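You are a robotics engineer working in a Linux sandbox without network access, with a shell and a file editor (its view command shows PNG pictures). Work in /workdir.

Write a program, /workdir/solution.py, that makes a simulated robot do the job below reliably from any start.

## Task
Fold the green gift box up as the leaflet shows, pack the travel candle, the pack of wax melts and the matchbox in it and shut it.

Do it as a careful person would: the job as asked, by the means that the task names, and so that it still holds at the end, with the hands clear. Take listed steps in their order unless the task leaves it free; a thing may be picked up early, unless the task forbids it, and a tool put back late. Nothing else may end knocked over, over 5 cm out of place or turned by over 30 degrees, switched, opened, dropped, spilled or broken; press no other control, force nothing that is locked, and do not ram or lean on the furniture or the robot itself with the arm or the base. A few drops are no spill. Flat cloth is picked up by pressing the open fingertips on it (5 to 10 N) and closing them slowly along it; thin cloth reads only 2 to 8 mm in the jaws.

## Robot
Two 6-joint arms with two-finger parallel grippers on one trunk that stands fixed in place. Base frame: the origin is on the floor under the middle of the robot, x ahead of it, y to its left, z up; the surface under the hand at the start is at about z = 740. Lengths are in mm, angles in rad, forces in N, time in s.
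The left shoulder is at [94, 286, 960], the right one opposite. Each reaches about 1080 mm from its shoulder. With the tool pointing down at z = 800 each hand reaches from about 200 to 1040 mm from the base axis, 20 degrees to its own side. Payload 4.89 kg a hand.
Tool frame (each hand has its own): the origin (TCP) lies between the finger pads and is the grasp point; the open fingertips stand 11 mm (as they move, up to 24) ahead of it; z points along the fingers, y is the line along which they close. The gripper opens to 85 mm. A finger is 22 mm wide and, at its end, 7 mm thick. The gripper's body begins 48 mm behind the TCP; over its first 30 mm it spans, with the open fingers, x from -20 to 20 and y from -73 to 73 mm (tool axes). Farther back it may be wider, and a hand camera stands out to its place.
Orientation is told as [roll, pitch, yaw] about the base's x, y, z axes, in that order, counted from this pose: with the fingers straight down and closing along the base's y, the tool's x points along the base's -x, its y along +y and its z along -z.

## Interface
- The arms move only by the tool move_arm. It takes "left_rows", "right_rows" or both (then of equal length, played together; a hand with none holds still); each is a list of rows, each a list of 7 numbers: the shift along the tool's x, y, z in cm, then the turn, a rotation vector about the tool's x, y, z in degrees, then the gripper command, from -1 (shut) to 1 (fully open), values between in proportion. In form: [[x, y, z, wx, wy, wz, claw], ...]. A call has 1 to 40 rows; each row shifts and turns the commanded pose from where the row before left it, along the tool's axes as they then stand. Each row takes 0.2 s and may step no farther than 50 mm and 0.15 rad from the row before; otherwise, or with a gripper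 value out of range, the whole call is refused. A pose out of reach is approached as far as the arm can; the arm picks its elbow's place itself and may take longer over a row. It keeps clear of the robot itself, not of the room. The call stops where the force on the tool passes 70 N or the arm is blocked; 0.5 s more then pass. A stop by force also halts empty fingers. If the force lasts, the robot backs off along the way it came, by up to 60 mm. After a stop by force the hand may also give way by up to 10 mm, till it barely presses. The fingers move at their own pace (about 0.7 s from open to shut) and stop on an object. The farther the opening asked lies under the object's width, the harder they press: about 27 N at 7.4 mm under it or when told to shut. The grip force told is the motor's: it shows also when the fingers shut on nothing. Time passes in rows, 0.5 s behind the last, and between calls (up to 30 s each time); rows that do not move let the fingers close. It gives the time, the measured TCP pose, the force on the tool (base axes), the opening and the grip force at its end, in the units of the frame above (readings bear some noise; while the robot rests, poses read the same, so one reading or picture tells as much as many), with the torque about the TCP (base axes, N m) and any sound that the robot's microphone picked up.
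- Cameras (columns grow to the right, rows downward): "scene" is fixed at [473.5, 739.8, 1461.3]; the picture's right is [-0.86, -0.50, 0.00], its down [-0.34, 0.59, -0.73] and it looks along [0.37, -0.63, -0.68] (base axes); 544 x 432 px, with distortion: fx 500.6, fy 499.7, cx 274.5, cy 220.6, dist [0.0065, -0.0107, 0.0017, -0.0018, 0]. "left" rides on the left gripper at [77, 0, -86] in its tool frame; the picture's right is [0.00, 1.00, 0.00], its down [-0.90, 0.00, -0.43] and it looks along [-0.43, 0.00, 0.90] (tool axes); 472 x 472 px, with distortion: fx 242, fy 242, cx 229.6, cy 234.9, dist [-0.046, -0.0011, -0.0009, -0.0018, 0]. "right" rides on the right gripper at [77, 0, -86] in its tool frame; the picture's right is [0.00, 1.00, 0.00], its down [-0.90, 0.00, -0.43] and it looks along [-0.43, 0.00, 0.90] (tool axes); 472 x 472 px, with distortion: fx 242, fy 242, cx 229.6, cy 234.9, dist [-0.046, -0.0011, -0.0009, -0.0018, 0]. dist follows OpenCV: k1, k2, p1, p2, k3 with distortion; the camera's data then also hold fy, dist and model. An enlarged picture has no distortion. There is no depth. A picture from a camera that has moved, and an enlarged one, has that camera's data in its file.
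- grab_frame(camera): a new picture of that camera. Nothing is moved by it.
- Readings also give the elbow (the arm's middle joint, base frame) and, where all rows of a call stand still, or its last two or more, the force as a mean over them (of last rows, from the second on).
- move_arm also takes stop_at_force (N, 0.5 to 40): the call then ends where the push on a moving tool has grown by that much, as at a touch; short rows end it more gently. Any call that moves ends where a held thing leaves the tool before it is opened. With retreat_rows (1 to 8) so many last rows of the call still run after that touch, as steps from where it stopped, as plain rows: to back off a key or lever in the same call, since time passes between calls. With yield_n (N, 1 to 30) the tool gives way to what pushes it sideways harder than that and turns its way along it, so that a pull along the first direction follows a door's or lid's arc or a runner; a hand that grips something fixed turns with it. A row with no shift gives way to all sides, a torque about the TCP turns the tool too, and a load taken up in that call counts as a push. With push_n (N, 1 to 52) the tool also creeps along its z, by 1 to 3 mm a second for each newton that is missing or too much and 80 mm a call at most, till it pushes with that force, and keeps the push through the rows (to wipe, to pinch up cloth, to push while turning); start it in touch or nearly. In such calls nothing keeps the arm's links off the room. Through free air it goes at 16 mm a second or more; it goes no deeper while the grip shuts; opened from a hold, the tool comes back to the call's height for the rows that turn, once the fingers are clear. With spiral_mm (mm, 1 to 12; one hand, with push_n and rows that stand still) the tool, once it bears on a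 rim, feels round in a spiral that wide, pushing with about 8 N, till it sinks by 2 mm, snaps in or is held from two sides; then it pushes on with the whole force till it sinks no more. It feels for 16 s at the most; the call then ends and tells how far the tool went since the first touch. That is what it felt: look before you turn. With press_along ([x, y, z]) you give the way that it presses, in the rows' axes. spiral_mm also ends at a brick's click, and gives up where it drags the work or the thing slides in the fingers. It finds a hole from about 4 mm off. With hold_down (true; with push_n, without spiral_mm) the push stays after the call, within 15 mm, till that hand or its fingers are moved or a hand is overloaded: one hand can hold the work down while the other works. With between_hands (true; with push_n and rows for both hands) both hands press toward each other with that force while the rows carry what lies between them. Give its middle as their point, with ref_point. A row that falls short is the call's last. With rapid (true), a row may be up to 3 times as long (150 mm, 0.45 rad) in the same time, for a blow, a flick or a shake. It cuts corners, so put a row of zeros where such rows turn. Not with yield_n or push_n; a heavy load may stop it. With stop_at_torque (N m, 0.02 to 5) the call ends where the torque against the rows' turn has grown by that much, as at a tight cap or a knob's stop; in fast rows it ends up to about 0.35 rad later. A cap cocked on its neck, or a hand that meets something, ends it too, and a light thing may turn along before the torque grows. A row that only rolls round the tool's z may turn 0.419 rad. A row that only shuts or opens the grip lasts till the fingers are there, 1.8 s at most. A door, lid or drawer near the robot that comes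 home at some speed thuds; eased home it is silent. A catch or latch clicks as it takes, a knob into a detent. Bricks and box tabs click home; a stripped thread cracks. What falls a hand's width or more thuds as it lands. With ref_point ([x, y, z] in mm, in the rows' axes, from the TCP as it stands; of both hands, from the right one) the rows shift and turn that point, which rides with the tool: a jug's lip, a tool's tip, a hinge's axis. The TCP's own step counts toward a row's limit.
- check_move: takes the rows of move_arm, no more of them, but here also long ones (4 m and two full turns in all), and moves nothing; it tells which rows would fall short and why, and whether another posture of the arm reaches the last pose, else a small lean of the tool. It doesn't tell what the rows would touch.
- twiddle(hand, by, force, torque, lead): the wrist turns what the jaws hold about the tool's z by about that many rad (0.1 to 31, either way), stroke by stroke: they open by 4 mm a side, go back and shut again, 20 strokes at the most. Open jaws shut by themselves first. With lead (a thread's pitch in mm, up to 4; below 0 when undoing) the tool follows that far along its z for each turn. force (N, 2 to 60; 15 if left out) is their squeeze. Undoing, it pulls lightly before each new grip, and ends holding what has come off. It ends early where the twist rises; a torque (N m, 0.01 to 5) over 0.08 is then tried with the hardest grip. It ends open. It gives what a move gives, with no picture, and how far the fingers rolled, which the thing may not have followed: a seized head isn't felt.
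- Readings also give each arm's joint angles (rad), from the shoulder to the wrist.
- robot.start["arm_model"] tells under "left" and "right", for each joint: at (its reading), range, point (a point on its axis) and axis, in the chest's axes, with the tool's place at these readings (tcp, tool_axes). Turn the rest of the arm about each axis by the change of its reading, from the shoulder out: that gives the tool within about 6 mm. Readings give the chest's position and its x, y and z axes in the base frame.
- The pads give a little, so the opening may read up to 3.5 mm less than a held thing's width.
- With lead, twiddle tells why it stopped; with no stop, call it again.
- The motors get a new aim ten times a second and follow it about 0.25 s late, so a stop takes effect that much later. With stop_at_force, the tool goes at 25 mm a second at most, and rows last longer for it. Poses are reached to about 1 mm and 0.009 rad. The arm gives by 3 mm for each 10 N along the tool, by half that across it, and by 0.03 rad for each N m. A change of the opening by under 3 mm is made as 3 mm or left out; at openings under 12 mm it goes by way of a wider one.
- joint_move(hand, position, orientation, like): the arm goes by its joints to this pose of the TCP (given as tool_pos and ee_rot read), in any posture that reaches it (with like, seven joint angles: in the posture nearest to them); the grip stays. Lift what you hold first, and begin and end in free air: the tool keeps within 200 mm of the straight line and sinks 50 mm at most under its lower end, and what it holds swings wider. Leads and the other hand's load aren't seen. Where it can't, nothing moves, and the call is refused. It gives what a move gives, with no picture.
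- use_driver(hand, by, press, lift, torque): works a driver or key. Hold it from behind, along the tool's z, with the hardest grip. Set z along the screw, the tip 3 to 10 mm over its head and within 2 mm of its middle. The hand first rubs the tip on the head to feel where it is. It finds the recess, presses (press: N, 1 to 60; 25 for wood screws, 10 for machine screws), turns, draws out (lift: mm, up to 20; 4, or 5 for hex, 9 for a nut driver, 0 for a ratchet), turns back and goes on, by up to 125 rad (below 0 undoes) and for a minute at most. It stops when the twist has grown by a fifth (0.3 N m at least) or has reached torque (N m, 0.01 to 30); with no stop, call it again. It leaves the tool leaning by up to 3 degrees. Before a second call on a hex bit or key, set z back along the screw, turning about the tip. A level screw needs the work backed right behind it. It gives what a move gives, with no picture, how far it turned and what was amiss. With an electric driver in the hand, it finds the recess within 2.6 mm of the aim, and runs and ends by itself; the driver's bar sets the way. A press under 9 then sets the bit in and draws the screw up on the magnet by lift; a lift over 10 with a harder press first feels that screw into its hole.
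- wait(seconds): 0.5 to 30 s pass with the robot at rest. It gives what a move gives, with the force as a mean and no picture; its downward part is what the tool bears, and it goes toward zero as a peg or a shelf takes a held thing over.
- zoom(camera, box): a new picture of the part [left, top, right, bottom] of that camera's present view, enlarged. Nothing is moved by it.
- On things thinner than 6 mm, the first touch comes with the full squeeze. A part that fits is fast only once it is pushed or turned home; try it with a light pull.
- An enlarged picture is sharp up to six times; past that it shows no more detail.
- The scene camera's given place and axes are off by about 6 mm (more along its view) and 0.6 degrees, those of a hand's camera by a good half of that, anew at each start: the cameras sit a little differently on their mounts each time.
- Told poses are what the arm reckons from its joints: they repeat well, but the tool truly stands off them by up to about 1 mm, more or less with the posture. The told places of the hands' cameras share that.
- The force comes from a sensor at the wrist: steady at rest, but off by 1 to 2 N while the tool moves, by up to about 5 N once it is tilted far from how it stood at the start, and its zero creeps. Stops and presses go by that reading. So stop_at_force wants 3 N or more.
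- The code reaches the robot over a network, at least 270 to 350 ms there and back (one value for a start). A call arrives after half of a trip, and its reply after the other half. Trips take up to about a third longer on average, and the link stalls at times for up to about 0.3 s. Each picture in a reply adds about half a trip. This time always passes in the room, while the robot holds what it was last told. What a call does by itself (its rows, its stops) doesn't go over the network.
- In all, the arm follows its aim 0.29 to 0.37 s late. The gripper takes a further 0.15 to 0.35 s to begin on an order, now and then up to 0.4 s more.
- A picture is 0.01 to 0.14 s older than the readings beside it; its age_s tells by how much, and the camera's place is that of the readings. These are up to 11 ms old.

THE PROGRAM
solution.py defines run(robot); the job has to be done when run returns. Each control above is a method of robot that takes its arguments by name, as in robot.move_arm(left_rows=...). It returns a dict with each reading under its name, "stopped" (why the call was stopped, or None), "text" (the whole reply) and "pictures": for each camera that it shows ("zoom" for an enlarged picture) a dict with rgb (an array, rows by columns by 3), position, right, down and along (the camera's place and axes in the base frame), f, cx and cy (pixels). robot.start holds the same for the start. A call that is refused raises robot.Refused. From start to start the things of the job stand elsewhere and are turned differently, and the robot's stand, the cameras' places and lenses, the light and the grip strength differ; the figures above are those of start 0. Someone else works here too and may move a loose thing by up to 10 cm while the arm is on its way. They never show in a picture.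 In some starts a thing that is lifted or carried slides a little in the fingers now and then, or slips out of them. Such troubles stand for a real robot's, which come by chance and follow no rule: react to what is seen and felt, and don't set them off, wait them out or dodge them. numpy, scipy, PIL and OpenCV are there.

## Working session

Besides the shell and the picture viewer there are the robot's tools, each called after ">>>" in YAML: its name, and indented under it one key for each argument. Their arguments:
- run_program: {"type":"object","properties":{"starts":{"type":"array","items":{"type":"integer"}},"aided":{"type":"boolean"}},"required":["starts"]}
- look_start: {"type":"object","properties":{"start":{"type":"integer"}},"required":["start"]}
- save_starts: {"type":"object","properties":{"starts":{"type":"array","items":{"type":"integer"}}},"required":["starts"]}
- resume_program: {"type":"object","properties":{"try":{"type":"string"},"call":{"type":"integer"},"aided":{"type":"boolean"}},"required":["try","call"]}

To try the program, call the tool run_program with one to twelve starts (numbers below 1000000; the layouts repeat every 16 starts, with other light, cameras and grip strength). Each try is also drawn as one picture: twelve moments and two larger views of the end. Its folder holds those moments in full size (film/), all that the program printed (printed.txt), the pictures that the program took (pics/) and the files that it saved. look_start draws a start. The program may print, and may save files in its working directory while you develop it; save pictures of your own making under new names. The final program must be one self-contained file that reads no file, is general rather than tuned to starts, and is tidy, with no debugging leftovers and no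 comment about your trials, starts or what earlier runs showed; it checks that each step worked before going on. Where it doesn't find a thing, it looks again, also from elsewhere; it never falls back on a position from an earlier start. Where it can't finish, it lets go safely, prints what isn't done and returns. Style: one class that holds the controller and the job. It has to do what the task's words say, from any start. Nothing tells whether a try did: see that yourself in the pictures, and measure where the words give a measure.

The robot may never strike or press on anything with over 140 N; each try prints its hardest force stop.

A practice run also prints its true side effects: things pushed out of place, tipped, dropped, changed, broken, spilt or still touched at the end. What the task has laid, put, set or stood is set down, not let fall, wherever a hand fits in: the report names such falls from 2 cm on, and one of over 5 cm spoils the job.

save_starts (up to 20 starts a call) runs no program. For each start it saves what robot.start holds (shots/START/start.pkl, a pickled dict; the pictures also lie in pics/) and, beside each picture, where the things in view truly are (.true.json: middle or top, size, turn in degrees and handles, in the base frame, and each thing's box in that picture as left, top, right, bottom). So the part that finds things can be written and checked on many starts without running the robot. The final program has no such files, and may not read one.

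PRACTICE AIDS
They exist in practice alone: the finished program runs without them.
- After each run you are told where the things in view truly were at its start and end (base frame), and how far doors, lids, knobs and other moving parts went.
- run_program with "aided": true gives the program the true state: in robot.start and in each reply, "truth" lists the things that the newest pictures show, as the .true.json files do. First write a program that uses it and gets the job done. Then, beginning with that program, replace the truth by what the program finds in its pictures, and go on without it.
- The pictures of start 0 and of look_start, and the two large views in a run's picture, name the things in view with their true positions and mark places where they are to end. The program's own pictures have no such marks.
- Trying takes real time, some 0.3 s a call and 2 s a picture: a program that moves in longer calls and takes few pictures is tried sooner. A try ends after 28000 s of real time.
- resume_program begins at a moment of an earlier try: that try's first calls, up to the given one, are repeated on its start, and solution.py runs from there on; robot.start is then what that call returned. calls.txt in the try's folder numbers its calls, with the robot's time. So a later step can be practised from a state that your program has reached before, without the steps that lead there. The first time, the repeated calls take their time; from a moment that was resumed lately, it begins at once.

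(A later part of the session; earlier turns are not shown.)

```bash
cd /workdir; cat parts/d_see.py
```

```text
    # ------------------------------------------------------------------ seeing

    def view(self, camera, picture=None):
        """A picture, with how much redder and bluer than green, and how bright, each pixel is. The arms are
        blacked out."""
        picture = picture or self.robot.grab_frame(camera=camera)["pictures"][camera]
        light = np.log(cv2.GaussianBlur(picture["rgb"].astype(np.float32), (0, 0), 0.7) + 8)
        colour = np.dstack([light[..., 0] - light[..., 1], light[..., 2] - light[..., 1], np.exp(light.max(2))])
        view = dict(picture, camera=camera, colour=colour, told=camera_pose(picture))
        around = np.array([(cos(a) * cos(b), sin(a) * cos(b), sin(b)) for a in range(0, 360, 45) for b in (-60, 0, 60)])
        for hand in HANDS:
            for ball in self.arm(hand)[0, :24 if hand == camera else 38]:
                shell = ball[:3] + around * (ball[3] * 1.15 + 4)
                if carry(np.linalg.inv(view["told"]), shell)[:, 2].min() > 15:
                    cv2.fillConvexPoly(colour, cv2.convexHull(np.int32(self.project(view, shell))), (0, 0, 0))
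        return view

    def close_up(self, camera, target, radius):
        """An enlarged view of what lies within `radius` of the target."""
        picture = self.first_pictures[camera]
        told = camera_pose(picture) if camera == "scene" else self.pose(camera) @ self.on_hand[camera]
        middle = self.project(dict(picture, camera=camera, told=told), target)
        half, size = picture["f"] * radius / np.linalg.norm(target - told[:3, 3]), vec(*picture["rgb"].shape[1::-1])
        half = np.minimum(half, size / 2)
        middle = np.clip(middle, half, size - half)
        box = [int(edge) for edge in np.r_[middle - half, middle + half]]
        return self.view(camera, self.robot.zoom(camera=camera, box=box)["pictures"]["zoom"])

    def look(self, hand, target, radius, way, distance, camera=(0, 0, 0)):
        """A close-up of the target from about `distance` away in the direction `way`, if it can be with the camera on
        the hand's side `camera`; None if the hand gets nowhere near."""
        ways = np.array([unit(way)] + [(cos(a) * cos(up), sin(a) * cos(up), sin(up))
                                       for up in (25, 38, 51, 64, 77) for a in range(0, 360, 20 + 20 * (up > 70))])
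        poses, costs = [], []
        for towards, share in itertools.product(ways[ways @ ways[0] > 0.4], (1, 0.8, 1.3)):
            aimed = tool((0, 0, 0), -towards, X + 0.1 * Y)[:3, :3]
            for roll in range(0, 360, 30):
                axes = aimed @ turn(UP, roll)
                poses.append(rigid(target + towards * distance * share - axes @ HAND_CAMERA, axes))
                costs.append(5 * np.linalg.norm(towards - ways[0]) + 4 * abs(share - 1) - 3 * axes[:, 0] @ camera)
        joints = solve_arm(hand, poses)
        costs = np.where(joints[:, 2] > 0.4, costs + abs(joints - self.joints(hand)) @ LEVERS / 700, np.inf)
        near, beside, tries = self.loose_points(), self.arm(OTHER[hand]), 0
        for k in np.argsort(costs)[:min(400, np.isfinite(costs).sum())]:
            arm = place_arm(hand, joints[k], self.jaw[hand])[1]
            sight = as_balls(np.linspace(carry(poses[k], HAND_CAMERA), target, 8)[:-2], 20)
            hindered = OTHER[hand] in self.busy and min(room_between(arm, beside) - 25, room_between(beside, sight)) < 0
            if self.room(arm, near) > 30 and not hindered and tries < 4:
                try:
                    self.travel(hand, poses[k])
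                except RuntimeError:
                    tries += 1
                    continue
                self.make_way(OTHER[hand], sight + (0, 0, 0, 40))
                return self.close_up(hand, target, radius)
        return None

    def eye(self, view):
        return view["told"] @ self.mount[view["camera"]]

    def project(self, view, points):
        local = carry(np.linalg.inv(self.eye(view)), points)
        x, y = (local[..., k] / np.maximum(local[..., 2], 1e-3) for k in (0, 1))
        x, y = np.clip(x, -1.6, 1.6), np.clip(y, -1.6, 1.6)
        k1, k2, p1, p2, k3 = view.get("dist", np.zeros(5))
        r2 = x * x + y * y
        gain = 1 + r2 * (k1 + r2 * (k2 + r2 * k3))
        x, y = x * gain + 2 * p1 * x * y + p2 * (r2 + 2 * x * x), y * gain + p1 * (r2 + 2 * y * y) + 2 * p2 * x * y
        return np.stack([view["cx"] + view["f"] * x, view["cy"] + view.get("fy", view["f"]) * y], axis=-1)

    @staticmethod
    def sample(view, pixels):
        return cv2.remap(view["colour"], pixels.astype(np.float32), None, cv2.INTER_LINEAR)

    def colours(self, view, points):
        return self.sample(view, self.project(view, points))

    def find_table(self, views):
        """Sets the table's frame (x along the near edge, y away from the robot) and its ends."""
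        points = grid(np.arange(0, 1500, 5.0), np.arange(-1300, 1300, 5.0), TABLE_Z)
        seen = [self.colours(view, points) for view in views]
        wood = np.any([cv2.morphologyEx(np.uint8(is_wood(c)), cv2.MORPH_OPEN, disc(3)) for c in seen], axis=0)
        card = np.any([is_card(c) for c in seen], axis=0)
        count, labels, stats, _ = cv2.connectedComponentsWithStats(
            cv2.morphologyEx(np.uint8(wood | card), cv2.MORPH_CLOSE, disc(4)))
        if count < 2 or stats[1:, cv2.CC_STAT_AREA].max() < 4000:
            return False
        top = (labels == 1 + stats[1:, cv2.CC_STAT_AREA].argmax()) & (cv2.morphologyEx(np.uint8(wood), cv2.MORPH_CLOSE, disc(4)) > 0)
        floor = np.any([c[..., 2] > 30 for c in seen], axis=0) & ~card & ~top
        rim = points[top & (cv2.erode(np.uint8(top), disc(1)) == 0) & (cv2.dilate(np.uint8(floor), disc(1)) > 0)]
        best = 0
        for heading in np.arange(-160, -20, 0.5):
            inward = flat(0, 0, heading)[:3, 1]
            depth = rim @ inward
            near = np.percentile(points[top][::7] @ inward, 1)
            for offset in np.arange(near - 30, near + 30, 3):
                on_edge = abs(depth - offset) < 6
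                if on_edge.sum() > best:
                    best, edge = on_edge.sum(), rim[on_edge, :2]
        if best < 50:
            return False
        dx, dy, x, y = cv2.fitLine(np.float32(edge), cv2.DIST_HUBER, 0, 0.01, 0.01).ravel()
        self.table = flat(x, y, np.degrees(np.arctan2(dy, dx)) + 180 * (dy > 0), TABLE_Z)
        self.ends = np.percentile(carry(np.linalg.inv(self.table), points[top])[:, 0], [0.3, 99.7])
        return True

    def find_edge(self, view):
        """Sets the table's frame more exactly, by a view of its near edge from above."""
        xs, ys = np.arange(*self.ends, 4.0), np.arange(-50, 50.0)
        colour = self.colours(view, carry(self.table, grid(xs, ys)))
        wood = np.float32(is_wood(colour))
        floor = (1 - wood) * ~is_card(colour) * (colour[..., 2] > 25)
        step = cv2.blur(wood, (1, 13))[13:] * cv2.blur(floor, (1, 13))[:-13]
        seen = step.max(0) > 0.7
        if seen.sum() < 40:
            return False
        edge = np.c_[xs, ys[step.argmax(0)] + 6.5][seen]
        dx, dy, x, y = cv2.fitLine(np.float32(edge), cv2.DIST_HUBER, 0, 0.01, 0.01).ravel()
        self.table = self.table @ flat(0, y - x * dy / dx, np.degrees(np.arctan(dy / dx)))
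        return True

    def find_clutter(self, views):
        """Notes where anything but the card and the three things stands on the table. Its far strip is left alone."""
        cells = grid(np.arange(self.ends[0] + 40, self.ends[1] - 40, 5.0), np.arange(60, 550, 5.0))
        points = carry(self.table, cells)
        seen = [self.colours(view, points) for view in views]
        free = [is_wood(c) for c in seen] + [np.linalg.norm(points - pose[:3, 3], axis=2) < 65 for pose in self.things.values()]
        free.append(cKDTree(self.loose_points()).query(points)[0] < 30)
        taken = np.any([c[..., 2] > 30 for c in seen], axis=0) & ~np.any(free, axis=0)
        taken = cv2.morphologyEx(np.uint8(taken), cv2.MORPH_OPEN, disc(3)) > 0
        self.clutter = cKDTree(np.vstack([cells[taken], cells[-1]])[:, :2])

    def find_blank(self, views):
        """The rough pose of the flat blank, or None."""
        xs, ys = np.arange(0, 1500, 6.0), np.arange(-1200, 1200, 6.0)
        seen = [self.colours(view, grid(xs, ys, TABLE_Z + CARD)) for view in views]
        votes = np.float32(np.where(np.any([is_wood(c) for c in seen], axis=0), -1,
                                    np.any([is_card(c) for c in seen], axis=0)))
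        best, pose = 0.55, None
        for heading in range(0, 360, 4):
            shape = np.zeros((101, 101), np.float32)
            for name in PANELS:
                cv2.fillPoly(shape, [np.int32(np.round(carry(flat(300, 300, heading), outline_of(name))[:, :2] / 6))], 1)
            _, score, _, (column, row) = cv2.minMaxLoc(cv2.filter2D(votes, -1, shape / shape.sum(),
                                                                    borderType=cv2.BORDER_CONSTANT))
            if score > best:
                best, pose = score, flat(xs[column], ys[row], heading, TABLE_Z)
        return pose

    def silhouette(self, view, box, angles, scale=1.0):
        shape = np.zeros(np.int32(scale * vec(*view["colour"].shape[:2])), np.uint8)
        for name in PANELS:
            corners = self.project(view, carry(box @ folded(name, angles), outline_of(name)))
            cv2.fillPoly(shape, [np.int32(corners * scale * 8)], 1, shift=3)
        return shape

    def search_box(self, views, creases):
        """Shifts, turns and bends the model until it covers the green in the views best. Returns pose and angles."""
        def unpack(values):
            bent = {name: self.angles.get(name, 0.0) + change for name, change in zip(creases, values[3:])}
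            return self.box @ flat(*values[:3]), {**self.angles, **bent}

        def cover(values):
            total = sum((vote * self.silhouette(view, *unpack(values), 0.3)).sum() for view, vote in zip(views, votes))
            return total / green - 1e-4 * abs(values).sum()

        votes = [cv2.resize(np.float32(np.where(is_card(view["colour"]), 1, -1.0 * (view["colour"][..., 2] > 32))),
                            self.silhouette(view, self.box, {}, 0.3).shape[::-1], interpolation=cv2.INTER_AREA)
                 for view in views]
        green = sum(np.maximum(vote, 0).sum() for vote in votes) + 1
        values = np.zeros(3 + len(creases))
        best = cover(values)
        for step in (4, 40, 40, 16, 16, 16, 6, 6):
            for change in np.diag([1, 1, 0.4] + [1] * len(creases)) * step:
                for trial in (values + change, values - change):
                    score = cover(trial)
                    if score > best:
                        best, values = score, trial
        return unpack(values)

    def outline_matches(self, view, box, angles, reach):
        """Pairs the card's outline, as the model has it, with green edges up to `reach` pixels away. Gives the
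        matched points' indices, edge pixels and outward normals, and how many points were in plain view."""
        frames = {name: box @ folded(name, angles) for name in PANELS}
        shape = self.silhouette(view, box, angles)
        pixels, ahead = (self.project(view, np.vstack([carry(frames[name], points + step * ways)
                                                       for name, (points, ways) in EDGES.items()])) for step in (0, 1))
        normals = unit((ahead - pixels)[:, ::-1] * (1, -1) + 1e-9)
        sides = np.float32(pixels[:, None] + normals[:, None] * vec(-5, -2.5, 2.5, 5)[:, None])
        covered = cv2.remap(shape, sides, None, cv2.INTER_NEAREST) > 0
        index = np.flatnonzero((covered == (1, 1, 0, 0)).all(1) | (covered == (0, 0, 1, 1)).all(1))
        if len(index) == 0:
            return index, pixels[index], normals[index], 0
        pixels, normals = pixels[index], normals[index] * np.where(covered[index, :1], 1, -1)
        steps = np.arange(-reach - 3, reach + 3.1, 0.5)
        colour = self.sample(view, pixels[:, None] + normals[:, None] * steps[:, None])
        card, lit = is_card(colour), colour[..., 2] > 32
        green = np.clip(0.1 - colour[..., 0], 0, 0.5)
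        fall = green[:, :-12] + green[:, 3:-9] - green[:, 9:-3] - green[:, 12:]
        fall *= card[:, :-12] & ~card[:, 12:] & lit[:, 12:]
        at = (fall * (1 - 0.4 * abs(steps[6:-6]) / reach)).argmax(1)
        rows = np.arange(len(index))[:, None]
        found = fall[rows[:, 0], at] > 0.3
        slope = np.maximum(0, -np.diff(green[rows, at[:, None] + np.arange(13)])) ** 2 + 1e-9
        offset = steps[at] + slope @ (np.arange(12) / 2 + 0.25) / slope.sum(1)
        middle = len(steps) // 2
        plain = (lit | card)[:, middle - 6] & lit[:, middle + 6]
        return index[found], (pixels + normals * offset[:, None])[found], normals[found], plain.sum()

    def fit_box(self, views, box, angles, creases, cameras):
        """Fits the box's pose, the named creases and the named cameras' mounts to the card's outline in the views.
        Returns the pose, the angles and the share of the outline that agrees."""
        def unpack(values):
            for camera, error in zip(cameras, values[4 + len(creases):].reshape(-1, 6)):
                self.mount[camera] = rigid(error[:3], cv2.Rodrigues(np.radians(error[3:]))[0])
            bent = {name: angles.get(name, 0.0) + change for name, change in zip(creases, values[4:])}
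            return box @ flat(*values[:3]), {**angles, **bent}

        def misses(values):
            pose, bent = unpack(values)
            points = np.vstack([carry(pose @ folded(name, bent), EDGES[name][0]) for name in PANELS])
            return np.concatenate([dot(self.project(view, points[index]) - pixels, normals) + values[3]
                                   for view, (index, pixels, normals, _) in zip(views, matches)])

        def cost(values):
            miss = misses(values)
            return np.r_[np.sign(miss) * scale * np.sqrt(np.log1p((miss / scale) ** 2)), 2 * values / spread]

        spread = np.r_[60, 60, 20, 0.5, [12] * len(creases), np.tile([3, 3, 3, 0.35, 0.35, 0.35], len(cameras))]
        values = np.zeros(len(spread))
        for reach in (20, 10, 6, 4):
            matches, scale = [self.outline_matches(view, *unpack(values), reach) for view in views], reach / 4
            values = least_squares(cost, values, max_nfev=15).x
        agree = np.sum(abs(misses(values)) < 2.5) / max(60, sum(match[3] for match in matches))
        return *unpack(values), agree

    def locate_box(self, *vantages, creases=()):
        """Measures the box's pose and the named creases. A vantage is a hand, the direction in the box's frame that
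        it looks from, and optionally the side for its camera. Where the views don't agree with the model, the hands
        look again from farther away."""
        points = card_points(self.angles)
        middle = (points.min(0) + points.max(0)) / 2
        radius = np.linalg.norm(points - middle, axis=1).max() + 20
        for farther, swing in ((1, 0), (1.35, 35), (1.35, -35)):
            target, axes, views = carry(self.box, middle), self.box[:3, :3] @ turn(UP, swing), []
            for hand, way, *camera in vantages:
                views.append(self.look(hand, target, radius * farther, axes @ way, (200 + 0.75 * radius) * farther,
                                       *(axes @ side for side in camera)))
            views = [view for view in views if view] + [self.close_up("scene", target, radius * farther + 40)]
            if farther > 1 and self.angles.get("back", 0) < 10:
                blank = self.find_blank(views)
                self.box = self.box if blank is None else blank
            mounts, cameras = dict(self.mount), [] if self.calibrated else sorted({view["camera"] for view in views})
            box, angles, agree = self.fit_box(views, *self.search_box(views, creases), creases, cameras)
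            if agree > 0.65:
                self.box, self.angles = box, angles
                return views
            self.mount = mounts
        raise RuntimeError("the box cannot be made out")

    def spot_thing(self, name, view, near=None):
        """The pose of a thing's middle, x along its length, and how well it shows; or None."""
        length, width, height = THINGS[name]["size"]
        cell = 2.0 if near is None else 1.0
        if near is None:
            xs, ys = np.arange(self.ends[0], self.ends[1], cell), np.arange(-20, 640, cell)
            points = carry(self.table, grid(xs, ys, height))
        else:
            points = grid(*(np.arange(-170, 170, cell) + near[k, 3] for k in (0, 1)), TABLE_Z + height)
        colour = self.colours(view, points)
        mask = cv2.morphologyEx(np.uint8(is_thing(name, colour)), cv2.MORPH_CLOSE, disc(5 / cell))
        mask = cv2.morphologyEx(mask, cv2.MORPH_OPEN, disc(4 / cell))
        best = None
        for contour in cv2.findContours(mask, cv2.RETR_EXTERNAL, cv2.CHAIN_APPROX_NONE)[0]:
            rim = points[contour[:, 0, 1], contour[:, 0, 0], :2]
            (x, y), sides, heading = cv2.minAreaRect(np.float32(rim))
            pose = flat(x, y, heading + 90 * (sides[0] < sides[1]), TABLE_Z + height / 2)
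            eye = within(pose, self.eye(view))[:3, 3]
            if name == CANDLE:
                ring = self.colours(view, carry(pose, [[(27 * cos(a), 27 * sin(a), height / 2) for a in range(0, 360, 10)]]))
                if np.mean(ring[..., 1] < -0.35) < 0.5:
                    continue
                expected, flank, filled = (LABEL, LABEL), np.zeros(2), np.pi / 4
            else:
                # The sides that face the camera widen the patch.
                expected, flank, filled = (length, width), height * abs(eye[:2]) / eye[2], 1.0
            excess = vec(max(sides), min(sides)) + cell - expected
            extra = np.clip(excess, 0, flank)
            miss = abs(excess - extra).max()
            if miss < 8 and cv2.contourArea(contour) * cell ** 2 > 0.75 * filled * sides[0] * sides[1]:
                worth = 1 / np.linalg.norm(eye) / (4 + miss)
                if best is None or worth > best[1]:
                    best = pose @ flat(*(-np.sign(eye[:2]) * extra / 2)), worth
        return best

    def spot_things(self, names, views, near=None):
        """Updates the named things' poses from their best view. Returns whether all were seen."""
        seen = 0
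        for name in names:
            finds = [find for find in (self.spot_thing(name, view, near) for view in views if view) if find]
            if finds:
                pose, before = max(finds, key=lambda find: find[1])[0], self.things.get(name, np.eye(4))
                turned = 0 if name == CANDLE else wrap(2 * (heading_of(pose) - heading_of(before))) / 2
                self.things[name], seen = rigid(pose[:3, 3], before[:3, :3] @ turn(UP, turned)), seen + 1
        return seen == len(names)

    def roam(self):
        """Views of the whole table from the free hands, from one place after another."""
        middle = self.ends.mean()
        for offset, depth, distance in ((260, 230, 520), (100, 330, 420), (420, 300, 420), (250, 100, 380)):
            for hand in HANDS:
                target = carry(self.table, (middle + SIDE[hand] * offset, depth, 0))
                for looker in (hand, OTHER[hand]):
                    view = looker not in self.busy and self.look(
                        looker, target, distance, self.table[:3, :3] @ (0, -0.45, 1), distance, -0.3 * self.table[:3, 1])
                    if view:
                        yield view
                        break
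```

```bash
cd /workdir; cat parts/f_things.py; cat dev.py; cat dev_solution.py
```

```text
    def survey(self):
        """Finds the table, the blank, the things and whatever else stands about, and plans the work."""
        views = [self.view(camera, picture) for camera, picture in self.first_pictures.items()]
        self.find_table(views)
        for count, view in enumerate(self.roam()):
            views.append(view)
            if count == 0:
                continue
            views.append(self.view("scene"))
            if self.find_table(views):
                self.box = self.find_blank(views)
                if self.spot_things(THINGS, views) and self.box is not None:
                    break
        else:
            raise RuntimeError("the table, the blank or one of the things is not to be seen")
        self.find_clutter(views)
        x = within(self.table, self.box)[0, 3]
        for shift in (0, 200, -200):
            target = carry(self.table, (x + shift, 30, 0))
            view = self.look(self.nearest_hand(target), target, 400, UP, 370, -self.table[:3, 1])
            if view and self.find_edge(view):
                self.box = self.fit_box([view, views[-1]], self.box, {}, (), ())[0]
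                return self.plan()
        raise RuntimeError("the table's edge is not to be seen")

    def nearest_hand(self, point):
        return min(set(HANDS) - self.busy, key=lambda hand: np.linalg.norm(ARM_BASE * (1, -SIDE[hand], 1) - point))

    def drag_stops(self):
        """Where the blank is dragged to, one place after the other. It makes a large turn well away from the edge."""
        middle = flat(0, BALANCE_Y)
        lying = within(self.table, self.box @ middle)
        if abs(heading_of(lying)) < 25:
            return [self.edge_place]
        spots = [(x, y) for y in (175, 150, 125) for x in np.linspace(lying[0, 3], within(self.table, self.edge_place)[0, 3], 3)]
        spot = max(spots, key=lambda spot: min(265, self.clutter.query(spot)[0]))
        return [self.table @ flat(*spot, heading) @ np.linalg.inv(middle) for heading in (heading_of(lying), 0)] + [self.edge_place]

    def needed_ground(self):
        """Points of the table that the card or an arm will pass low over while the box is folded."""
        middle, card = flat(0, BALANCE_Y), card_points({})[::2] - (0, BALANCE_Y, 0)
        swung = self.work_place @ flat(0, 0, -SIDE[self.holder] * self.swing)
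        stops = [self.box, *self.drag_stops(), self.tip_place, self.work_place]
        points = [carry(blend(a @ middle, b @ middle, share), card)
                  for a, b in zip(stops, stops[1:]) for share in np.linspace(0, 1, 12)]
        points += [carry(blend(self.work_place, swung, share), FACES[self.holder + " inner"]) for share in (0.3, 0.7, 1)]
        for box, scenes in ((self.edge_place, edge_stage(self.holder)), (self.tip_place, tipping_stage(self.holder)),
                            (self.work_place, folding_stage(self.holder, self.swing))):
            for hand, path in (item for scene in scenes for item in scene.items()):
                balls = swept(hand, box @ poses_of(path))
                points.append(balls[balls[:, 2] - balls[:, 3] < TABLE_Z + 35, :3])
        return cKDTree(np.vstack(points)[:, :2])

    # ------------------------------------------------------------------ handling the things

    def clear_ground(self):
        """Moves the things out of the way of the folding."""
        self.spot_things(THINGS, [self.view("scene")])
        ground = self.needed_ground()
        for name in THINGS:
            if ground.query(self.things[name][:2, 3])[0] < 55:
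                self.put_aside(name, ground, 1.5)

    def packers(self, box):
        paths = [poses_of(packing_path(name) + (pushing_path(name) if THINGS[name]["push"] else [])) for name in THINGS]
        return [hand for hand in HANDS if self.ease(box, [{hand: path} for path in paths]) > 3]

    def fitting_grips(self, name, pose, hands, grips):
        """Cost, hand, grip and opening of the ways to take the thing at this pose, the cheapest first."""
        near, found = self.loose_points(name), []
        for hand, (grip, width) in itertools.product(hands, grips):
            at = pose @ grip
            joints = solve_arm(hand, [at, shifted(at, 35 * UP), backed(at, 115)])
            if not np.isnan(joints).any() and joints[:, 2].min() > 0.3 and np.ptp(joints[:, 5]) < 2:
                balls = place_arm(hand, joints, min(85, width + 20))[1]
                if self.room(balls, near).min() > 0:
                    cost = 12 * abs(at[2, 2] + 1) + (width > 60) + abs(joints[0] - self.joints(hand)) @ LEVERS / 1500
                    found.append((cost, hand, grip, width))
        return sorted(found, key=lambda way: way[0])

    def find_thing(self, name, hand):
        """Sees where a thing lies: by the hand's camera as it stands, else from higher up, else from all round."""
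        before = self.things[name]
        if self.spot_things([name], [self.close_up(hand, before[:3, 3], 130)], before):
            return
        if self.spot_things([name], [self.look(hand, before[:3, 3], 230, UP, 380)], before):
            return
        if not any(self.spot_things([name], [view, self.view("scene")]) for view in self.roam()):
            raise RuntimeError(f"the {name} is not to be seen")

    def take(self, name, hand, grip, width):
        """Picks a thing up, unless it turns out to lie elsewhere. Returns whether it is held."""
        before = self.things[name]
        self.travel(hand, backed(before @ grip, 115), min(85, width + 20))
        above = self.aim[hand]
        self.find_thing(name, hand)
        at = self.things[name] @ grip
        if gap(at, before @ grip) > 25 or gap(above, self.aim[hand]) > 1 or not reachable(hand, [at, backed(at, 45)]) \
                or np.linalg.norm(turn_between(at, above)) > 0.3:
            return False
        self.go(hand, backed(at, 45), backed(at, 28))
        if self.go(hand, at, step=5, stop_at_force=7):
            self.set_jaw(hand, width - 3.5)
            if self.now[hand + "_grasp_force"] > 5 and self.now[hand + "_opening"] < width + 3:
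                self.load[hand] = name
                self.busy.add(hand)
                if self.go(hand, shifted(at, 35 * UP), step=12):
                    return True
        self.let_go(hand, min(85, width + 20))
        return False

    def let_go(self, hand, opening):
        self.load[hand] = None
        self.withdraw(hand, 25, 30, opening)

    def set_down(self, hand, pose):
        """Lowers the load till it stands, at about this pose of the hand. Returns whether it was still held."""
        if not self.go(hand, shifted(pose, 9 * UP), step=10):
            return False
        self.go(hand, shifted(pose, -2 * UP), step=1.5, stop_at_force=3)
        if self.aim[hand][2, 3] < pose[2, 3]:
            self.go(hand, pose)
        return self.now[hand + "_grasp_force"] > 5

    def put_aside(self, name, ground, detour):
        """Moves a thing to a near free spot off `ground`. A spot from which it cannot be packed costs `detour` more."""
        packers, height = self.packers(self.work_place), THINGS[name]["size"][2]
        spots = grid(np.arange(self.ends[0] + 80, self.ends[1] - 80, 25), np.arange(70, 500, 25), height / 2).reshape(-1, 3)
        spots = carry(self.table, spots[self.clutter.query(spots[:, :2])[0] > 110])
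        spots = spots[ground.query(spots[:, :2])[0] > 80]

        def choose():
            free, now = spots, self.things[name]
            for other, pose in self.things.items():
                free = free[np.linalg.norm(free - pose[:3, 3], axis=1) > 115 * (other != name)]
            ways = self.fitting_grips(name, now, set(HANDS) - self.busy, thing_grips(name, (0, -15, -28, -40), 90))[:8]
            moves = [(way[0] + np.linalg.norm(spot - now[:3, 3]) / 150 + abs(change) / 200, spot, change, *way[1:])
                     for way in ways for spot in free for change in (0, 35, -35, 75, -75)]
            best = np.inf,
            for cost, spot, change, hand, *grip in sorted(moves, key=lambda move: move[0]):
                if cost >= best[0]:
                    break
                goal = rigid(spot, now[:3, :3] @ turn(UP, change))
                if reachable(hand, goal @ grip[0]) and self.fitting_grips(name, goal, [hand], [grip]):
                    cost += detour * (not self.fitting_grips(name, goal, packers, thing_grips(name, (10,), 180)))
                    best = min(best, (cost, goal, hand, *grip), key=lambda move: move[0])
            if len(best) == 1:
                raise RuntimeError(f"the {name} cannot be moved to a free spot")
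            return best[1:]

        for _ in range(7):
            goal, hand, grip, width = choose()
            if self.take(name, hand, grip, width):
                arrived = self.travel(hand, shifted(goal @ grip, 35 * UP)) and self.set_down(hand, goal @ grip)
                self.things[name] = rigid((*(self.pose(hand) @ np.linalg.inv(grip))[:2, 3], goal[2, 3]), goal[:3, :3])
                self.let_go(hand, min(85, width + 20))
                if arrived:
                    return
                self.find_thing(name, hand)
        raise RuntimeError(f"the {name} cannot be picked up")

    def pack_things(self):
        for name in THINGS:
            for _ in range(8):
                if self.pack(name):
                    self.packed.append(name)
                    break
            else:
                raise RuntimeError(f"the {name} does not get into the box")

    def pack(self, name):
        """Tries to put a thing into the box. Returns whether it lies in its place."""
        thing = THINGS[name]
        ways = self.fitting_grips(name, self.things[name], self.packers(self.box), thing_grips(name, (10,), 180))
        if not ways:
            if self.lies_inside(name):
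                return True
            self.put_aside(name, cKDTree(carry(self.box, card_points(self.angles) * 1.6)[:, :2]), 20)
            return False
        _, hand, grip, width = ways[0]
        if not self.take(name, hand, grip, width):
            return False
        path = moved(self.box, packing_path(name))
        push = moved(self.box, pushing_path(name)) if thing["push"] else []
        arrived = self.travel(hand, path[0], then=path + push) and self.go(hand, path[1], step=15) and self.set_down(hand, path[-1])
        self.things[name] = rigid((*(self.pose(hand) @ np.linalg.inv(grip))[:2, 3], self.things[name][2, 3]),
                                  (self.pose(hand) @ np.linalg.inv(grip))[:3, :3])
        self.load[hand] = None
        self.set_jaw(hand, width + (7 if push else 4))
        if arrived and push:
            self.go(hand, *push, step=6, twist=0.08)
            self.go(hand, shifted(self.aim[hand], -5 * np.sign(thing["push"][0]) * self.box[:3, 0]))
        self.withdraw(hand, 85)
        self.things[name] = flat(*self.things[name][:2, 3], heading_of(self.things[name]), self.things[name][2, 3])
        views = self.locate_box((hand, (0, -0.3, 1)), creases=("back", "lid"))
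        if not self.spot_things([name], views, self.box):
            self.find_thing(name, hand)
        aim = np.add(thing["place"], thing["push"] or 0)
        return self.lies_inside(name) and np.linalg.norm(within(self.box, self.things[name])[:2, 3] - aim) < 14

    def lies_inside(self, name):
        return (abs(within(self.box, self.things[name])[:2, 3]) < (HALF_X - 20, HALF_Y - 15)).all()
import builtins, pickle, sys, os, glob, time, traceback
from job import *
np.set_printoptions(precision=1, suppress=True, linewidth=200)
def log(*a):
    with open('log.txt', 'a') as f: builtins.print(*a, file=f)
SHORT={'front wall':'F','back wall':'B','lid':'LID','tuck flap':'TUCK'}
MINE={'front':'F','back':'B','lid':'LID','tuck':'TUCK'}
for s in ('left','right'):
    for n,m,k in (('front ear','front ear','fe'),('back ear','back ear','be'),('outer wall','outer','o'),('wall top','rim','t'),('inner wall','inner','i'),('lid wing','wing','w')):
        SHORT[f'{s} {n}']=MINE[f'{s} {m}']=s[0].upper()+k
class Spy:
    """wraps the robot: logs calls, keeps the truth"""
    def __init__(s, robot):
        s._r = robot; s.Refused = robot.Refused; s.start = dict(robot.start); s.truth = {}; s.n = 0; s.shown = {}; s.take(robot.start)
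    def take(s, r):
        s.fresh = set()
        for t in r.get('truth') or []:
            n = t['name'].replace('green gift box ', ''); n = SHORT.get(n, n); s.truth[n] = t; s.fresh.add(n)
    def state(s, everything=False):
        out = []
        for n in sorted(s.fresh):
            t = s.truth[n]
            if 'now' in t:
                if abs(t['now']-s.shown.get(n, 0)) > 2.5 or (everything and abs(t['now']) > 1): out.append(f"{n}={t['now']:.0f}"); s.shown[n] = t['now']
            elif 'centre' in t:
                v = np.array([*t['centre'], t['yaw'], t.get('tilt', 0)])
                if np.abs(v-s.shown.get(n, 1e9)).max() > 2.5: out.append(f"{n.split()[-1] if n in THINGS or 'box' in n else n}@"+','.join(f'{x:.0f}' for x in v)); s.shown[n] = v
        return ' '.join(out)
    def __getattr__(s, name):
        f = getattr(s._r, name)
        def call(**kw):
            r = f(**kw); s.n += 1; s.take(r)
            fr = sys._getframe(1); names = []
            while fr and len(names) < 14: names.append(fr.f_code.co_name); fr = fr.f_back
            who = [n for n in names if n not in ('send', 'follow', 'go', 'call', '<lambda>', '<dictcomp>', '<listcomp>', '<genexpr>', '<module>', 'run', 'g')][:2]
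            msg = f"[{s.n}] {'<'.join(who)}"; note = ''
            for h in HANDS:
                if h+'_rows' in kw:
                    F = np.array(r[h+'_ft_force']); msg += f' {h[0].upper()}'
                    if np.linalg.norm(F) > 7: note += f' F={F}'
                    if r[h+'_grasp_force'] > 3 and r[h+'_opening'] > .2 and 'set_jaw' in who: note += f" o={r[h+'_opening']}"
            if r.get('stopped'): note += ' STOP '+r['stopped'][8:62]
            extra = [l for l in r['text'].split('\n') if l and not l.startswith(('left_', 'right_', 'clock', 'chest', 'left joints', 'right joints', 'stopped', 'stops so'))]
            if extra and name in ('move_arm', 'wait'): note += ' !'+' / '.join(extra)[:140]
            st = s.state()
            if st or note: log(msg+note, st)
            return r
        return call
class Dev(GiftBoxJob):
    def __init__(s, robot, resume=None, until=None, cheat=False):
        spy = Spy(robot); s.first_step = 0; s.until = until
        if resume:
            t, k = resume.split(':')
            d, spy.n, spy.truth = pickle.load(open(glob.glob(f'/workdir/runs/{t}*/mark_{k}.pkl')[0], 'rb')); s.__dict__.update(d); s.robot = spy; s.first_step = int(k); s.until = until
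        else: super().__init__(spy)
        s.spy = spy; s.cheat = cheat
    def steps(s):
        def wrapped(k, what, f):
            def g():
                d = {a: v for a, v in s.__dict__.items() if a not in ('robot', 'spy')}
                pickle.dump((d, s.spy.n, s.spy.truth), open(f'mark_{k}.pkl', 'wb')); log(f'=== {k} {what}: call {s.spy.n} t={s.now["clock"]:.0f}')
                try: f()
                except BaseException as e: log('FAIL', repr(e), [f'{x.name}:{x.lineno}' for x in traceback.extract_tb(e.__traceback__)][-6:]); raise
            return what, g
        return [wrapped(k, *x) for k, x in enumerate(super().steps())][s.first_step:s.until]
    def true_box(s):
        b = s.spy.truth.get('green gift box'); return None if b is None else flat(*b['centre'][:2], b['yaw'], TABLE_Z)
    def plan(s):
        super().plan(); W = lambda p: '(%.0f,%.0f,%.0f)' % (*within(s.table, p)[:2, 3], heading_of(within(s.table, p)))
        log(f'table {heading_of(s.table):.1f} d={s.table[:2,3]@s.table[:2,1]:.0f} ends {s.ends} clutter {s.clutter.n} blank {W(s.box)} edge {W(s.edge_place)} tip {W(s.tip_place)} work {W(s.work_place)}', s.holder, s.closer, s.swing)
    def keep(s, tag, views, *more):
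        pickle.dump(([{k: v.astype('f2') if k == 'colour' else v for k, v in w.items()} for w in views if w], dict(s.mount), s.spy.truth, *more), open(f'v_{s.spy.n}_{tag}.pkl', 'wb'))
    def search_box(s, views, creases):
        s.keep('box', views, s.box, dict(s.angles), creases); return super().search_box(views, creases)
    def find_clutter(s, views):
        s.keep('survey', views, s.table, s.ends, s.box, s.things); return super().find_clutter(views)
    def fit_box(s, views, box, angles, creases, cameras):
        b, a, q = super().fit_box(views, box, angles, creases, cameras); T = s.spy.truth; t = s.true_box()
        err = '' if t is None else 'err %.1f,%.1f,%.1f' % (*within(t, b)[:2, 3], heading_of(within(t, b)))
        log(f'   fit[{s.spy.n}] {len(views)}v q={q:.2f} {err}', *(f"{MINE[c]} {a[c]:.0f}/{T.get(MINE[c], {}).get('now', np.nan) if MINE[c] in s.spy.fresh else np.nan:.0f}" for c in creases))
        if s.cheat and t is not None and not cameras:
            return t, {**a, **{c: T[MINE[c]]['now'] for c in creases if MINE[c] in T}}, 1
        return b, a, q
    def spot_things(s, names, views, near=None):
        s.keep('thing', views, list(names), near, s.table, s.ends); ok = super().spot_things(names, views, near); T = s.spy.truth
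        log(f'   spot[{s.spy.n}]', ok, *(f"{n.split()[-1]} {(s.things[n][:2,3]-T[n]['centre'][:2]).round(1)}"+('' if n == CANDLE else f" {wrap(2*(heading_of(s.things[n])-T[n]['yaw']))/2:.0f}") for n in names if n in s.things and n in T))
        return ok
    def send(s, h, goals, options):
        r = super().send(h, goals, options)
        e = s.pose(h)[:3, 3]-s.aim[h][:3, 3]; a = np.degrees(np.linalg.norm(turn_between(s.pose(h), s.aim[h])))
        if 'push_n' not in options and (np.linalg.norm(e) > 7 or a > 2): log(f'    {h} off by {e} {a:.1f}deg')
        return r
import sys; sys.path.insert(0,'/workdir')
from dev import *
def run(robot): Dev(robot, cheat=False).run()
```

```bash
cd /workdir; cat parts/g_fold.py
```

```text
    # ------------------------------------------------------------------ folding

    def steer(self, hand, grip, path):
        """A path of the box's frame in the base frame, for a hand that now holds the box as `grip` means it to."""
        return [self.box @ pose @ within(self.box @ grip, self.aim[hand]) for pose in path]

    def holds(self, hand, low=0.7, high=3.5):
        return low < self.now[hand + "_opening"] < high

    def grip_card(self, hand, grip, opening=30.0, back=55.0, low=0.7, high=3.5):
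        """Takes hold of a panel; the shut jaws must read between `low` and `high`."""
        self.travel(hand, backed(self.box @ grip, back), opening, then=[self.box @ grip])
        if self.go(hand, self.box @ grip, step=5, stop_at_force=8):
            self.set_jaw(hand, 0)
            if self.holds(hand, low, high):
                self.busy.add(hand)
                return True
        self.withdraw(hand, back, opening=opening)
        return False

    def hold(self, hand, grip, **options):
        """Takes hold of the standing box, looking for it anew after a miss."""
        for _ in range(3):
            if self.grip_card(hand, grip, **options):
                return
            self.locate_box((hand, (0.5 * SIDE[hand], -0.4, 1)), creases=("back", "lid"))
        raise RuntimeError(f"the {hand} hand does not get hold of the box")

    def pin(self, hand, pose, newtons):
        """Comes down on the card with shut fingertips and keeps it pressed."""
        self.travel(hand, shifted(self.box @ pose, 30 * UP), 0, then=[self.box @ pose])
        self.go(hand, self.box @ pose)
        self.press(hand, newtons, hold_down=True)
        self.busy.add(hand)

    def drag(self, goal, slack):
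        """Slides the blank under two open fingertips, stroke by stroke, till it is within `slack` (x, y, heading) of
        the goal. The fingertips slip a little, so each stroke is made longer by what the last one fell short."""
        middle, gains = flat(0, BALANCE_Y), vec(0.85, 0.85)
        for _ in range(14):
            start = self.box @ middle
            error = within(goal @ middle, start)
            if (abs(vec(*error[:2, 3], heading_of(error))) < slack).all():
                return
            share = min(1, 150 / (gap(start, goal @ middle) + 1), 65 / (abs(heading_of(error)) + 1))
            shift, angle = (goal @ middle - start)[:3, 3] * share / gains[0], -heading_of(error) * share / gains[1]
            for part in (1, 0.5, 0.25):
                stops = [shifted(start @ flat(0, 0, angle * s), shift * s) for s in np.linspace(0, part, 7)]
                hand, path = self.best_stroke(stops)
                if hand:
                    break
            else:
                raise RuntimeError("the blank is out of reach")
            self.travel(hand, backed(path[0], 40), 85, then=path)
            self.go(hand, path[0])
            self.press(hand, 8)
            self.press(hand, 8, *(shifted(pose, (self.aim[hand] - path[0])[2, 3] * UP) for pose in path[1:]), step=10, twist=0.07)
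            self.withdraw(hand, 45)
            self.box = shifted(start @ flat(0, 0, angle * part * gains[1]), shift * part * gains[0]) @ np.linalg.inv(middle)
            self.locate_box((hand, UP))
            asked = part * vec(np.linalg.norm(shift), abs(angle))
            done = vec(gap(start, self.box @ middle), abs(heading_of(within(start, self.box))))
            gains = np.where(asked > (40, 15), np.clip(done / (asked + 1e-6), 0.6, 1), gains)
        raise RuntimeError("the blank cannot be slid to its place")

    def best_stroke(self, stops):
        """The hand and the path that take the blank's middle through these poses. Fingertips that only twist on the
        spot would slip, so they press where the card travels far."""
        twist, strokes = np.linalg.norm(turn_between(stops[0], stops[-1])), []
        for (x, y), heading in itertools.product(((0, 0), (153, -BALANCE_Y), (-153, -BALANCE_Y), (0, 145)), range(0, 360, 20)):
            path = np.array(stops) @ flat(x, y, heading) @ tool((0, 0, 6), -UP, Y, 85)
            slip = max(0, 180 * twist - gap(path[0], path[-1])) / (180 * twist + 5)
            if min(carry(within(self.table, pose), [(0, 45, 0), (0, -45, 0)])[:, 1].min() for pose in path) > 15:
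                strokes += [(abs(solve_arm(hand, path[0])[0] - self.joints(hand)) @ LEVERS + 8000 * slip + 2 * np.hypot(x, y),
                             hand, path) for hand in HANDS if reachable(hand, path)]
        for _, hand, path in sorted(strokes, key=lambda stroke: stroke[0]):
            if self.ease(np.eye(4), [{hand: np.array([backed(path[0], 40), *path])}]) > 10:
                return hand, path
        return None, None

    def take_blank(self):
        """Slides the blank till its front wall overhangs the table's edge, and takes hold of that wall."""
        holder, helper = self.holder, OTHER[self.holder]
        for _ in range(4):
            self.clear_ground()
            *turning, edge = self.drag_stops()
            for stop in turning:
                self.drag(stop, (35, 35, 15))
            self.drag(edge, (20, 7, 3.5))
            if not self.calibrated:
                # The flat blank, seen from several sides, shows how the cameras truly sit on their mounts.
                self.locate_box(*((hand, way, camera) for hand in HANDS for way, camera in (
                    ((0.4 * SIDE[hand], 0, 1), X), ((0.8 * SIDE[hand], -0.6, 1), -Y), ((0, -0.2, 1), -X))),
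                    creases=("front",))
                self.calibrated = True
            self.pin(helper, table_pin(helper, "floor"), 12)
            self.locate_box((holder, (0.6 * SIDE[holder], -0.5, 1)), creases=("front",))
            error = within(edge, self.box)
            held = abs(error[1, 3]) < 12 and abs(error[0, 3]) < 35 and self.grip_card(holder, front_grip(holder, 30), 70, 45)
            self.withdraw(helper, 0, 30)
            if held:
                self.go(holder, *moved(self.box, [front_grip(holder, 40), shifted(front_grip(holder, 50), UP)]))
                self.angles["front"] = 50
                return
        raise RuntimeError("the front wall cannot be gripped")

    def slide_to(self, place, then, shapes):
        """The holder takes the box to another place. The other arm first clears the way for this, for the holder's
        poses `then`, and for the card, whose points are `shapes`."""
        holder = self.holder
        stops = [blend(self.box, place, share) for share in np.linspace(0, 1, 6)]
        path = [stop @ within(self.box, self.aim[holder]) for stop in stops]
        card = np.vstack([carry(stop, shapes[::4]) for stop in stops[::2] + [place]])
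        self.make_way(OTHER[holder], np.vstack([swept(holder, path + moved(place, then)), as_balls(card, 15)]))
        self.go(holder, *path[1:], step=12, twist=0.06)
        self.box = place

    def raise_walls(self):
        """Folds the back and the front wall far beyond upright, so that they spring back to about upright."""
        holder, helper = self.holder, OTHER[self.holder]
        self.slide_to(self.tip_place, tipping_path(holder), card_points(self.angles))
        self.locate_box((helper, (0.6 * SIDE[helper], 0.2, 1)))
        self.pin(helper, table_pin(helper, "tuck"), 20)
        path = self.steer(holder, tipping_path(holder)[0], tipping_path(holder))
        lowering = [shifted(front_grip(holder, 90 - tipped, tipped), (1 + 3 * sin(tipped)) * UP) for tipped in range(80, -1, -10)]
        grip = within(self.box @ tipping_path(holder)[0], self.aim[holder])
        self.go(holder, *path, step=15)
        self.wait(20)
        self.go(holder, *path[:7:-1], self.box @ lowering[0] @ grip, step=15)
        self.withdraw(helper, 0, 30)
        lying, shapes = self.box, []
        for tipped in (0, 40, 80):
            self.box, self.angles = lying @ hinge((0, HALF_Y, 0), -X, tipped), {"front": 90 - tipped, "back": 66 + tipped / 6}
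            shapes.append(carry(within(lying, self.box), card_points(self.angles)))
        self.make_way(helper, as_balls(carry(lying, np.vstack(shapes)[::4]), 25))
        self.box = lying
        self.slide_to(self.work_place, lowering, np.vstack(shapes))
        self.go(holder, *(self.box @ pose @ grip for pose in lowering), step=15)
        standing = self.aim[holder]
        self.go(holder, shifted(standing, -9 * UP), step=1, stop_at_force=4)
        self.go(holder, shifted(standing, max(-6, self.pose(holder)[2, 3] - standing[2, 3] + 0.3) * UP), None)
        if not self.holds(holder):
            raise RuntimeError("the blank has slipped from the hand")
        self.angles = {"front": 90, "back": 66}
        self.locate_box((helper, (0.9 * SIDE[helper], -0.2, 1)), (helper, (0.5 * SIDE[helper], 0.4, 1)), creases=("back", "lid"))
        if self.angles["back"] < 45:
            raise RuntimeError("the back wall does not stay up")
        path = self.steer(holder, front_grip(holder), [front_grip(holder, angle) for angle in np.linspace(90, 142, 8)])
        self.go(holder, *path, step=15)
        self.wait(20)
        self.go(holder, *path[::-1], step=15)

    def sweep(self, hand, path, back, away, seconds):
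        """Folds a flap along the path with shut fingertips, lets the crease set, and backs off."""
        path = moved(self.box, path)
        self.travel(hand, path[0], 0, then=path)
        self.go(hand, *path[1:], step=12)
        self.wait(seconds)
        self.go(hand, *path[:-back:-1], step=15)
        self.go(hand, shifted(self.aim[hand], self.box[:3, :3] @ away))
        self.settle(hand)

    def fold_ears(self):
        for hand in (OTHER[self.holder], self.holder):
            if hand in self.busy:
                self.hold(OTHER[hand], front_grip(OTHER[hand]))
                self.withdraw(hand, opening=30)
            ears = [f"{hand} {wall} ear" for wall in ("back", "front")]
            for attempt in range(4):
                flat_ears = [ear for ear in ears if self.angles.get(ear, 0) < 55]
                if not flat_ears:
                    break
                if attempt == 3:
                    raise RuntimeError(f"the {flat_ears[0]} does not stay in")
                for ear in flat_ears:
                    self.sweep(hand, ear_path(hand, ear.split()[1]), 8, (SIDE[hand] * 40, 0, 55), 12)
                    self.angles[ear] = 90
                self.locate_box((hand, (0.7 * SIDE[hand], -0.2, 1)), creases=("back", "lid", hand + " wing", *ears))

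    def raise_side_wall(self, hand, grip, swing):
        """The other hand, which holds the box by `grip`, tilts it till this hand can get under the side wall."""
        holder, side, outer = OTHER[hand], SIDE[hand], hand + " outer"
        motions = tilting_motions(hand, swing)
        for _ in range(3):
            path = self.steer(holder, grip, [grip] + [motion @ grip for motion in motions[1:]])
            card = np.vstack([carry(self.box @ motion, card_points(self.angles)[::4]) for motion in motions])
            self.make_way(hand, np.vstack([swept(holder, path), as_balls(card, 15)]))
            self.go(holder, *path[1:], step=15)
            self.wait(8)
            self.go(holder, *path[::-1], step=15)
            self.angles[outer] = 25
            self.locate_box((hand, (0.9 * side, -0.7, 0.8)), creases=(outer, "back", "lid"))
            if self.angles[outer] > 15:
                break
        else:
            raise RuntimeError(f"the {outer} wall does not come off the table")
        path, (ready, opening) = moved(self.box, side_wall_path(hand)), moved(self.box, rolling_path(hand))[0]
        self.travel(hand, shifted(path[0], 25 * UP), 0, then=path)
        self.go(hand, *path, step=12)
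        self.wait(8)
        self.go(hand, path[-2], shifted(path[-3], 15 * side * self.box[:3, 0]), ready, step=15)
        self.set_jaw(hand, opening)
        self.angles[outer] = 50
        self.busy.add(hand)

    def roll_inner_wall(self, hand):
        """Rolls the inner wall over the ears, and pinches it against the outer wall, where its tabs catch."""
        path = moved(self.box, rolling_path(hand))
        for first, last in ((1, 7), (7, 11), (11, 12), (12, 13), (13, 14), (14, 15)):
            self.go(hand, *path[first:last], None, None, step=8, twist=0.07)
        self.set_jaw(hand, 0)
        if not self.holds(hand, 3, 9):
            raise RuntimeError(f"the {hand} inner wall has not rolled over")
        self.angles.update({f"{hand} {panel}": 90 for panel in ("outer", "rim", "inner", "front ear", "back ear")}, front=90, back=90)

    def fold_side_walls(self):
        first, second = self.holder, OTHER[self.holder]
        self.raise_side_wall(first, front_grip(second), self.swing)
        # While the first inner wall rolls over, the back wall must stand upright for its ear to fit under it.
        self.withdraw(second, opening=30)
        self.angles["front"] = 85
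        for _ in range(3):
            self.locate_box((second, (SIDE[second], 0, 0.9)), creases=("back", "lid", "front", first + " outer"))
            if self.grip_card(second, ear_grip(second, self.angles["back"]), 34, 50):
                break
        else:
            raise RuntimeError("the back wall cannot be held")
        path = [ear_grip(second, angle) for angle in np.linspace(self.angles["back"], 88, 6)]
        self.go(second, *moved(self.box, path), None, None, step=8)
        self.roll_inner_wall(first)
        self.withdraw(first, 45, opening=26)
        self.hold(first, wall_grip(first), low=3, high=9)
        self.withdraw(second, 50, opening=30)
        self.raise_side_wall(second, wall_grip(first), 0)
        self.roll_inner_wall(second)
        for hand in (second, first):
            self.withdraw(hand, opening=26)
        self.locate_box((second, (0.6 * SIDE[second], -0.5, 1)), creases=("back", "lid", "left rim", "right rim"))
        for hand in (second, first):
            self.lock_wall(hand)

    def lock_wall(self, hand):
        """Presses the rim until the inner wall's tabs click into the floor."""
        for along, newtons in ((0, 12), (25, 15), (-25, 15)):
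            rim, clicks = self.box @ shifted(rim_press(hand, 10), along * Y), self.clicks
            self.travel(hand, shifted(rim, 25 * UP), 0, then=[rim])
            self.go(hand, shifted(rim, 4 * UP))
            self.press(hand, newtons, *[None] * 6)
            height = self.pose(hand)[2, 3] - rim[2, 3]
            self.withdraw(hand, 0, 35)
            if self.clicks > clicks:
                return
        if abs(height) > 4:
            raise RuntimeError(f"the {hand} side wall does not lock")

    # ------------------------------------------------------------------ shutting

    def fold_wings(self):
        for hand in (OTHER[self.closer], self.closer):
            wing, side = hand + " wing", SIDE[hand]
            self.hold(OTHER[hand], backed(wall_grip(OTHER[hand]), 12), low=3, high=9)
            if hand in self.busy:
                self.withdraw(hand, opening=24)
            for seconds in (10, 20, 30):
                self.sweep(hand, wing_path(hand), 8, (side * 60, -50, 50), seconds)
                self.angles[wing] = 90
                self.locate_box((hand, (0.35 * side, -0.5, 1)), creases=(wing, "lid", "tuck"))
                if self.angles[wing] > 85:
                    break
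            if self.angles[wing] < 78:
                raise RuntimeError(f"the lid's {wing} does not stay folded")

    def fold_tuck(self):
        hand = self.closer
        for seconds in (8, 20, 30):
            fork = self.box @ tuck_fork(hand, self.angles.get("lid", 0), self.angles.get("tuck", 0))
            self.travel(hand, backed(fork, 50), 50, then=moved(self.box, tuck_path(hand)))
            self.go(hand, fork)
            self.set_jaw(hand, 4.5)
            self.go(hand, *moved(self.box, tuck_path(hand)[1:]), step=12, twist=0.08)
            self.wait(seconds)
            self.go(hand, *(self.box @ tuck_fork(hand, *angles) for angles in ((-25, 80), (-5, 62), (12, 55))), step=12, twist=0.08)
            self.withdraw(hand, 50, opening=25)
            self.angles.update(lid=0, tuck=55)
            self.locate_box((hand, (SIDE[hand], -0.2, 0.7)), creases=("lid", "tuck"))
            if self.angles["tuck"] > 40:
                return
        raise RuntimeError("the tuck flap does not stay folded")

    def shut_lid(self):
        hand, holder = self.closer, OTHER[self.closer]
        self.withdraw(holder, opening=24)
        rim = self.box @ rim_press(holder, 25)
        self.travel(holder, shifted(rim, 35 * UP), 0, then=[rim])
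        self.go(holder, shifted(rim, 5 * UP))
        self.go(holder, shifted(rim, -5 * UP), step=2, stop_at_force=4)
        self.press(holder, 18, hold_down=True)
        self.busy.add(holder)
        self.sweep(hand, lid_path(hand), 8, (0, 0, 45), 5)
        self.angles["lid"] = 50
        for _ in range(3):
            self.locate_box((hand, (SIDE[hand], -0.2, 0.7)), creases=("lid", "tuck"))
            if self.angles["lid"] > 86:
                break
            path = moved(self.box, tucking_path(hand))
            (knee, opening), = moved(self.box, [knee_pinch(hand, self.angles["lid"], self.angles["tuck"])])
            self.travel(hand, backed(knee, 45), opening, then=path)
            self.go(hand, knee, step=6)
            for step in path[1:5]:
                self.go(hand, step, None, None, step=4, twist=0.04)
            self.go(hand, *path[5:], step=5, twist=0.06)
            self.press(hand, 8, *[None] * 8)
            self.withdraw(hand, 0, 60)
            self.angles.update(lid=90, tuck=90)
        self.withdraw(holder, 30, 30)
        self.wait(5)
        self.locate_box((hand, (SIDE[hand], -0.4, 0.6)), creases=("lid",))
        if self.angles["lid"] < 85:
            raise RuntimeError("the lid does not stay shut")
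```

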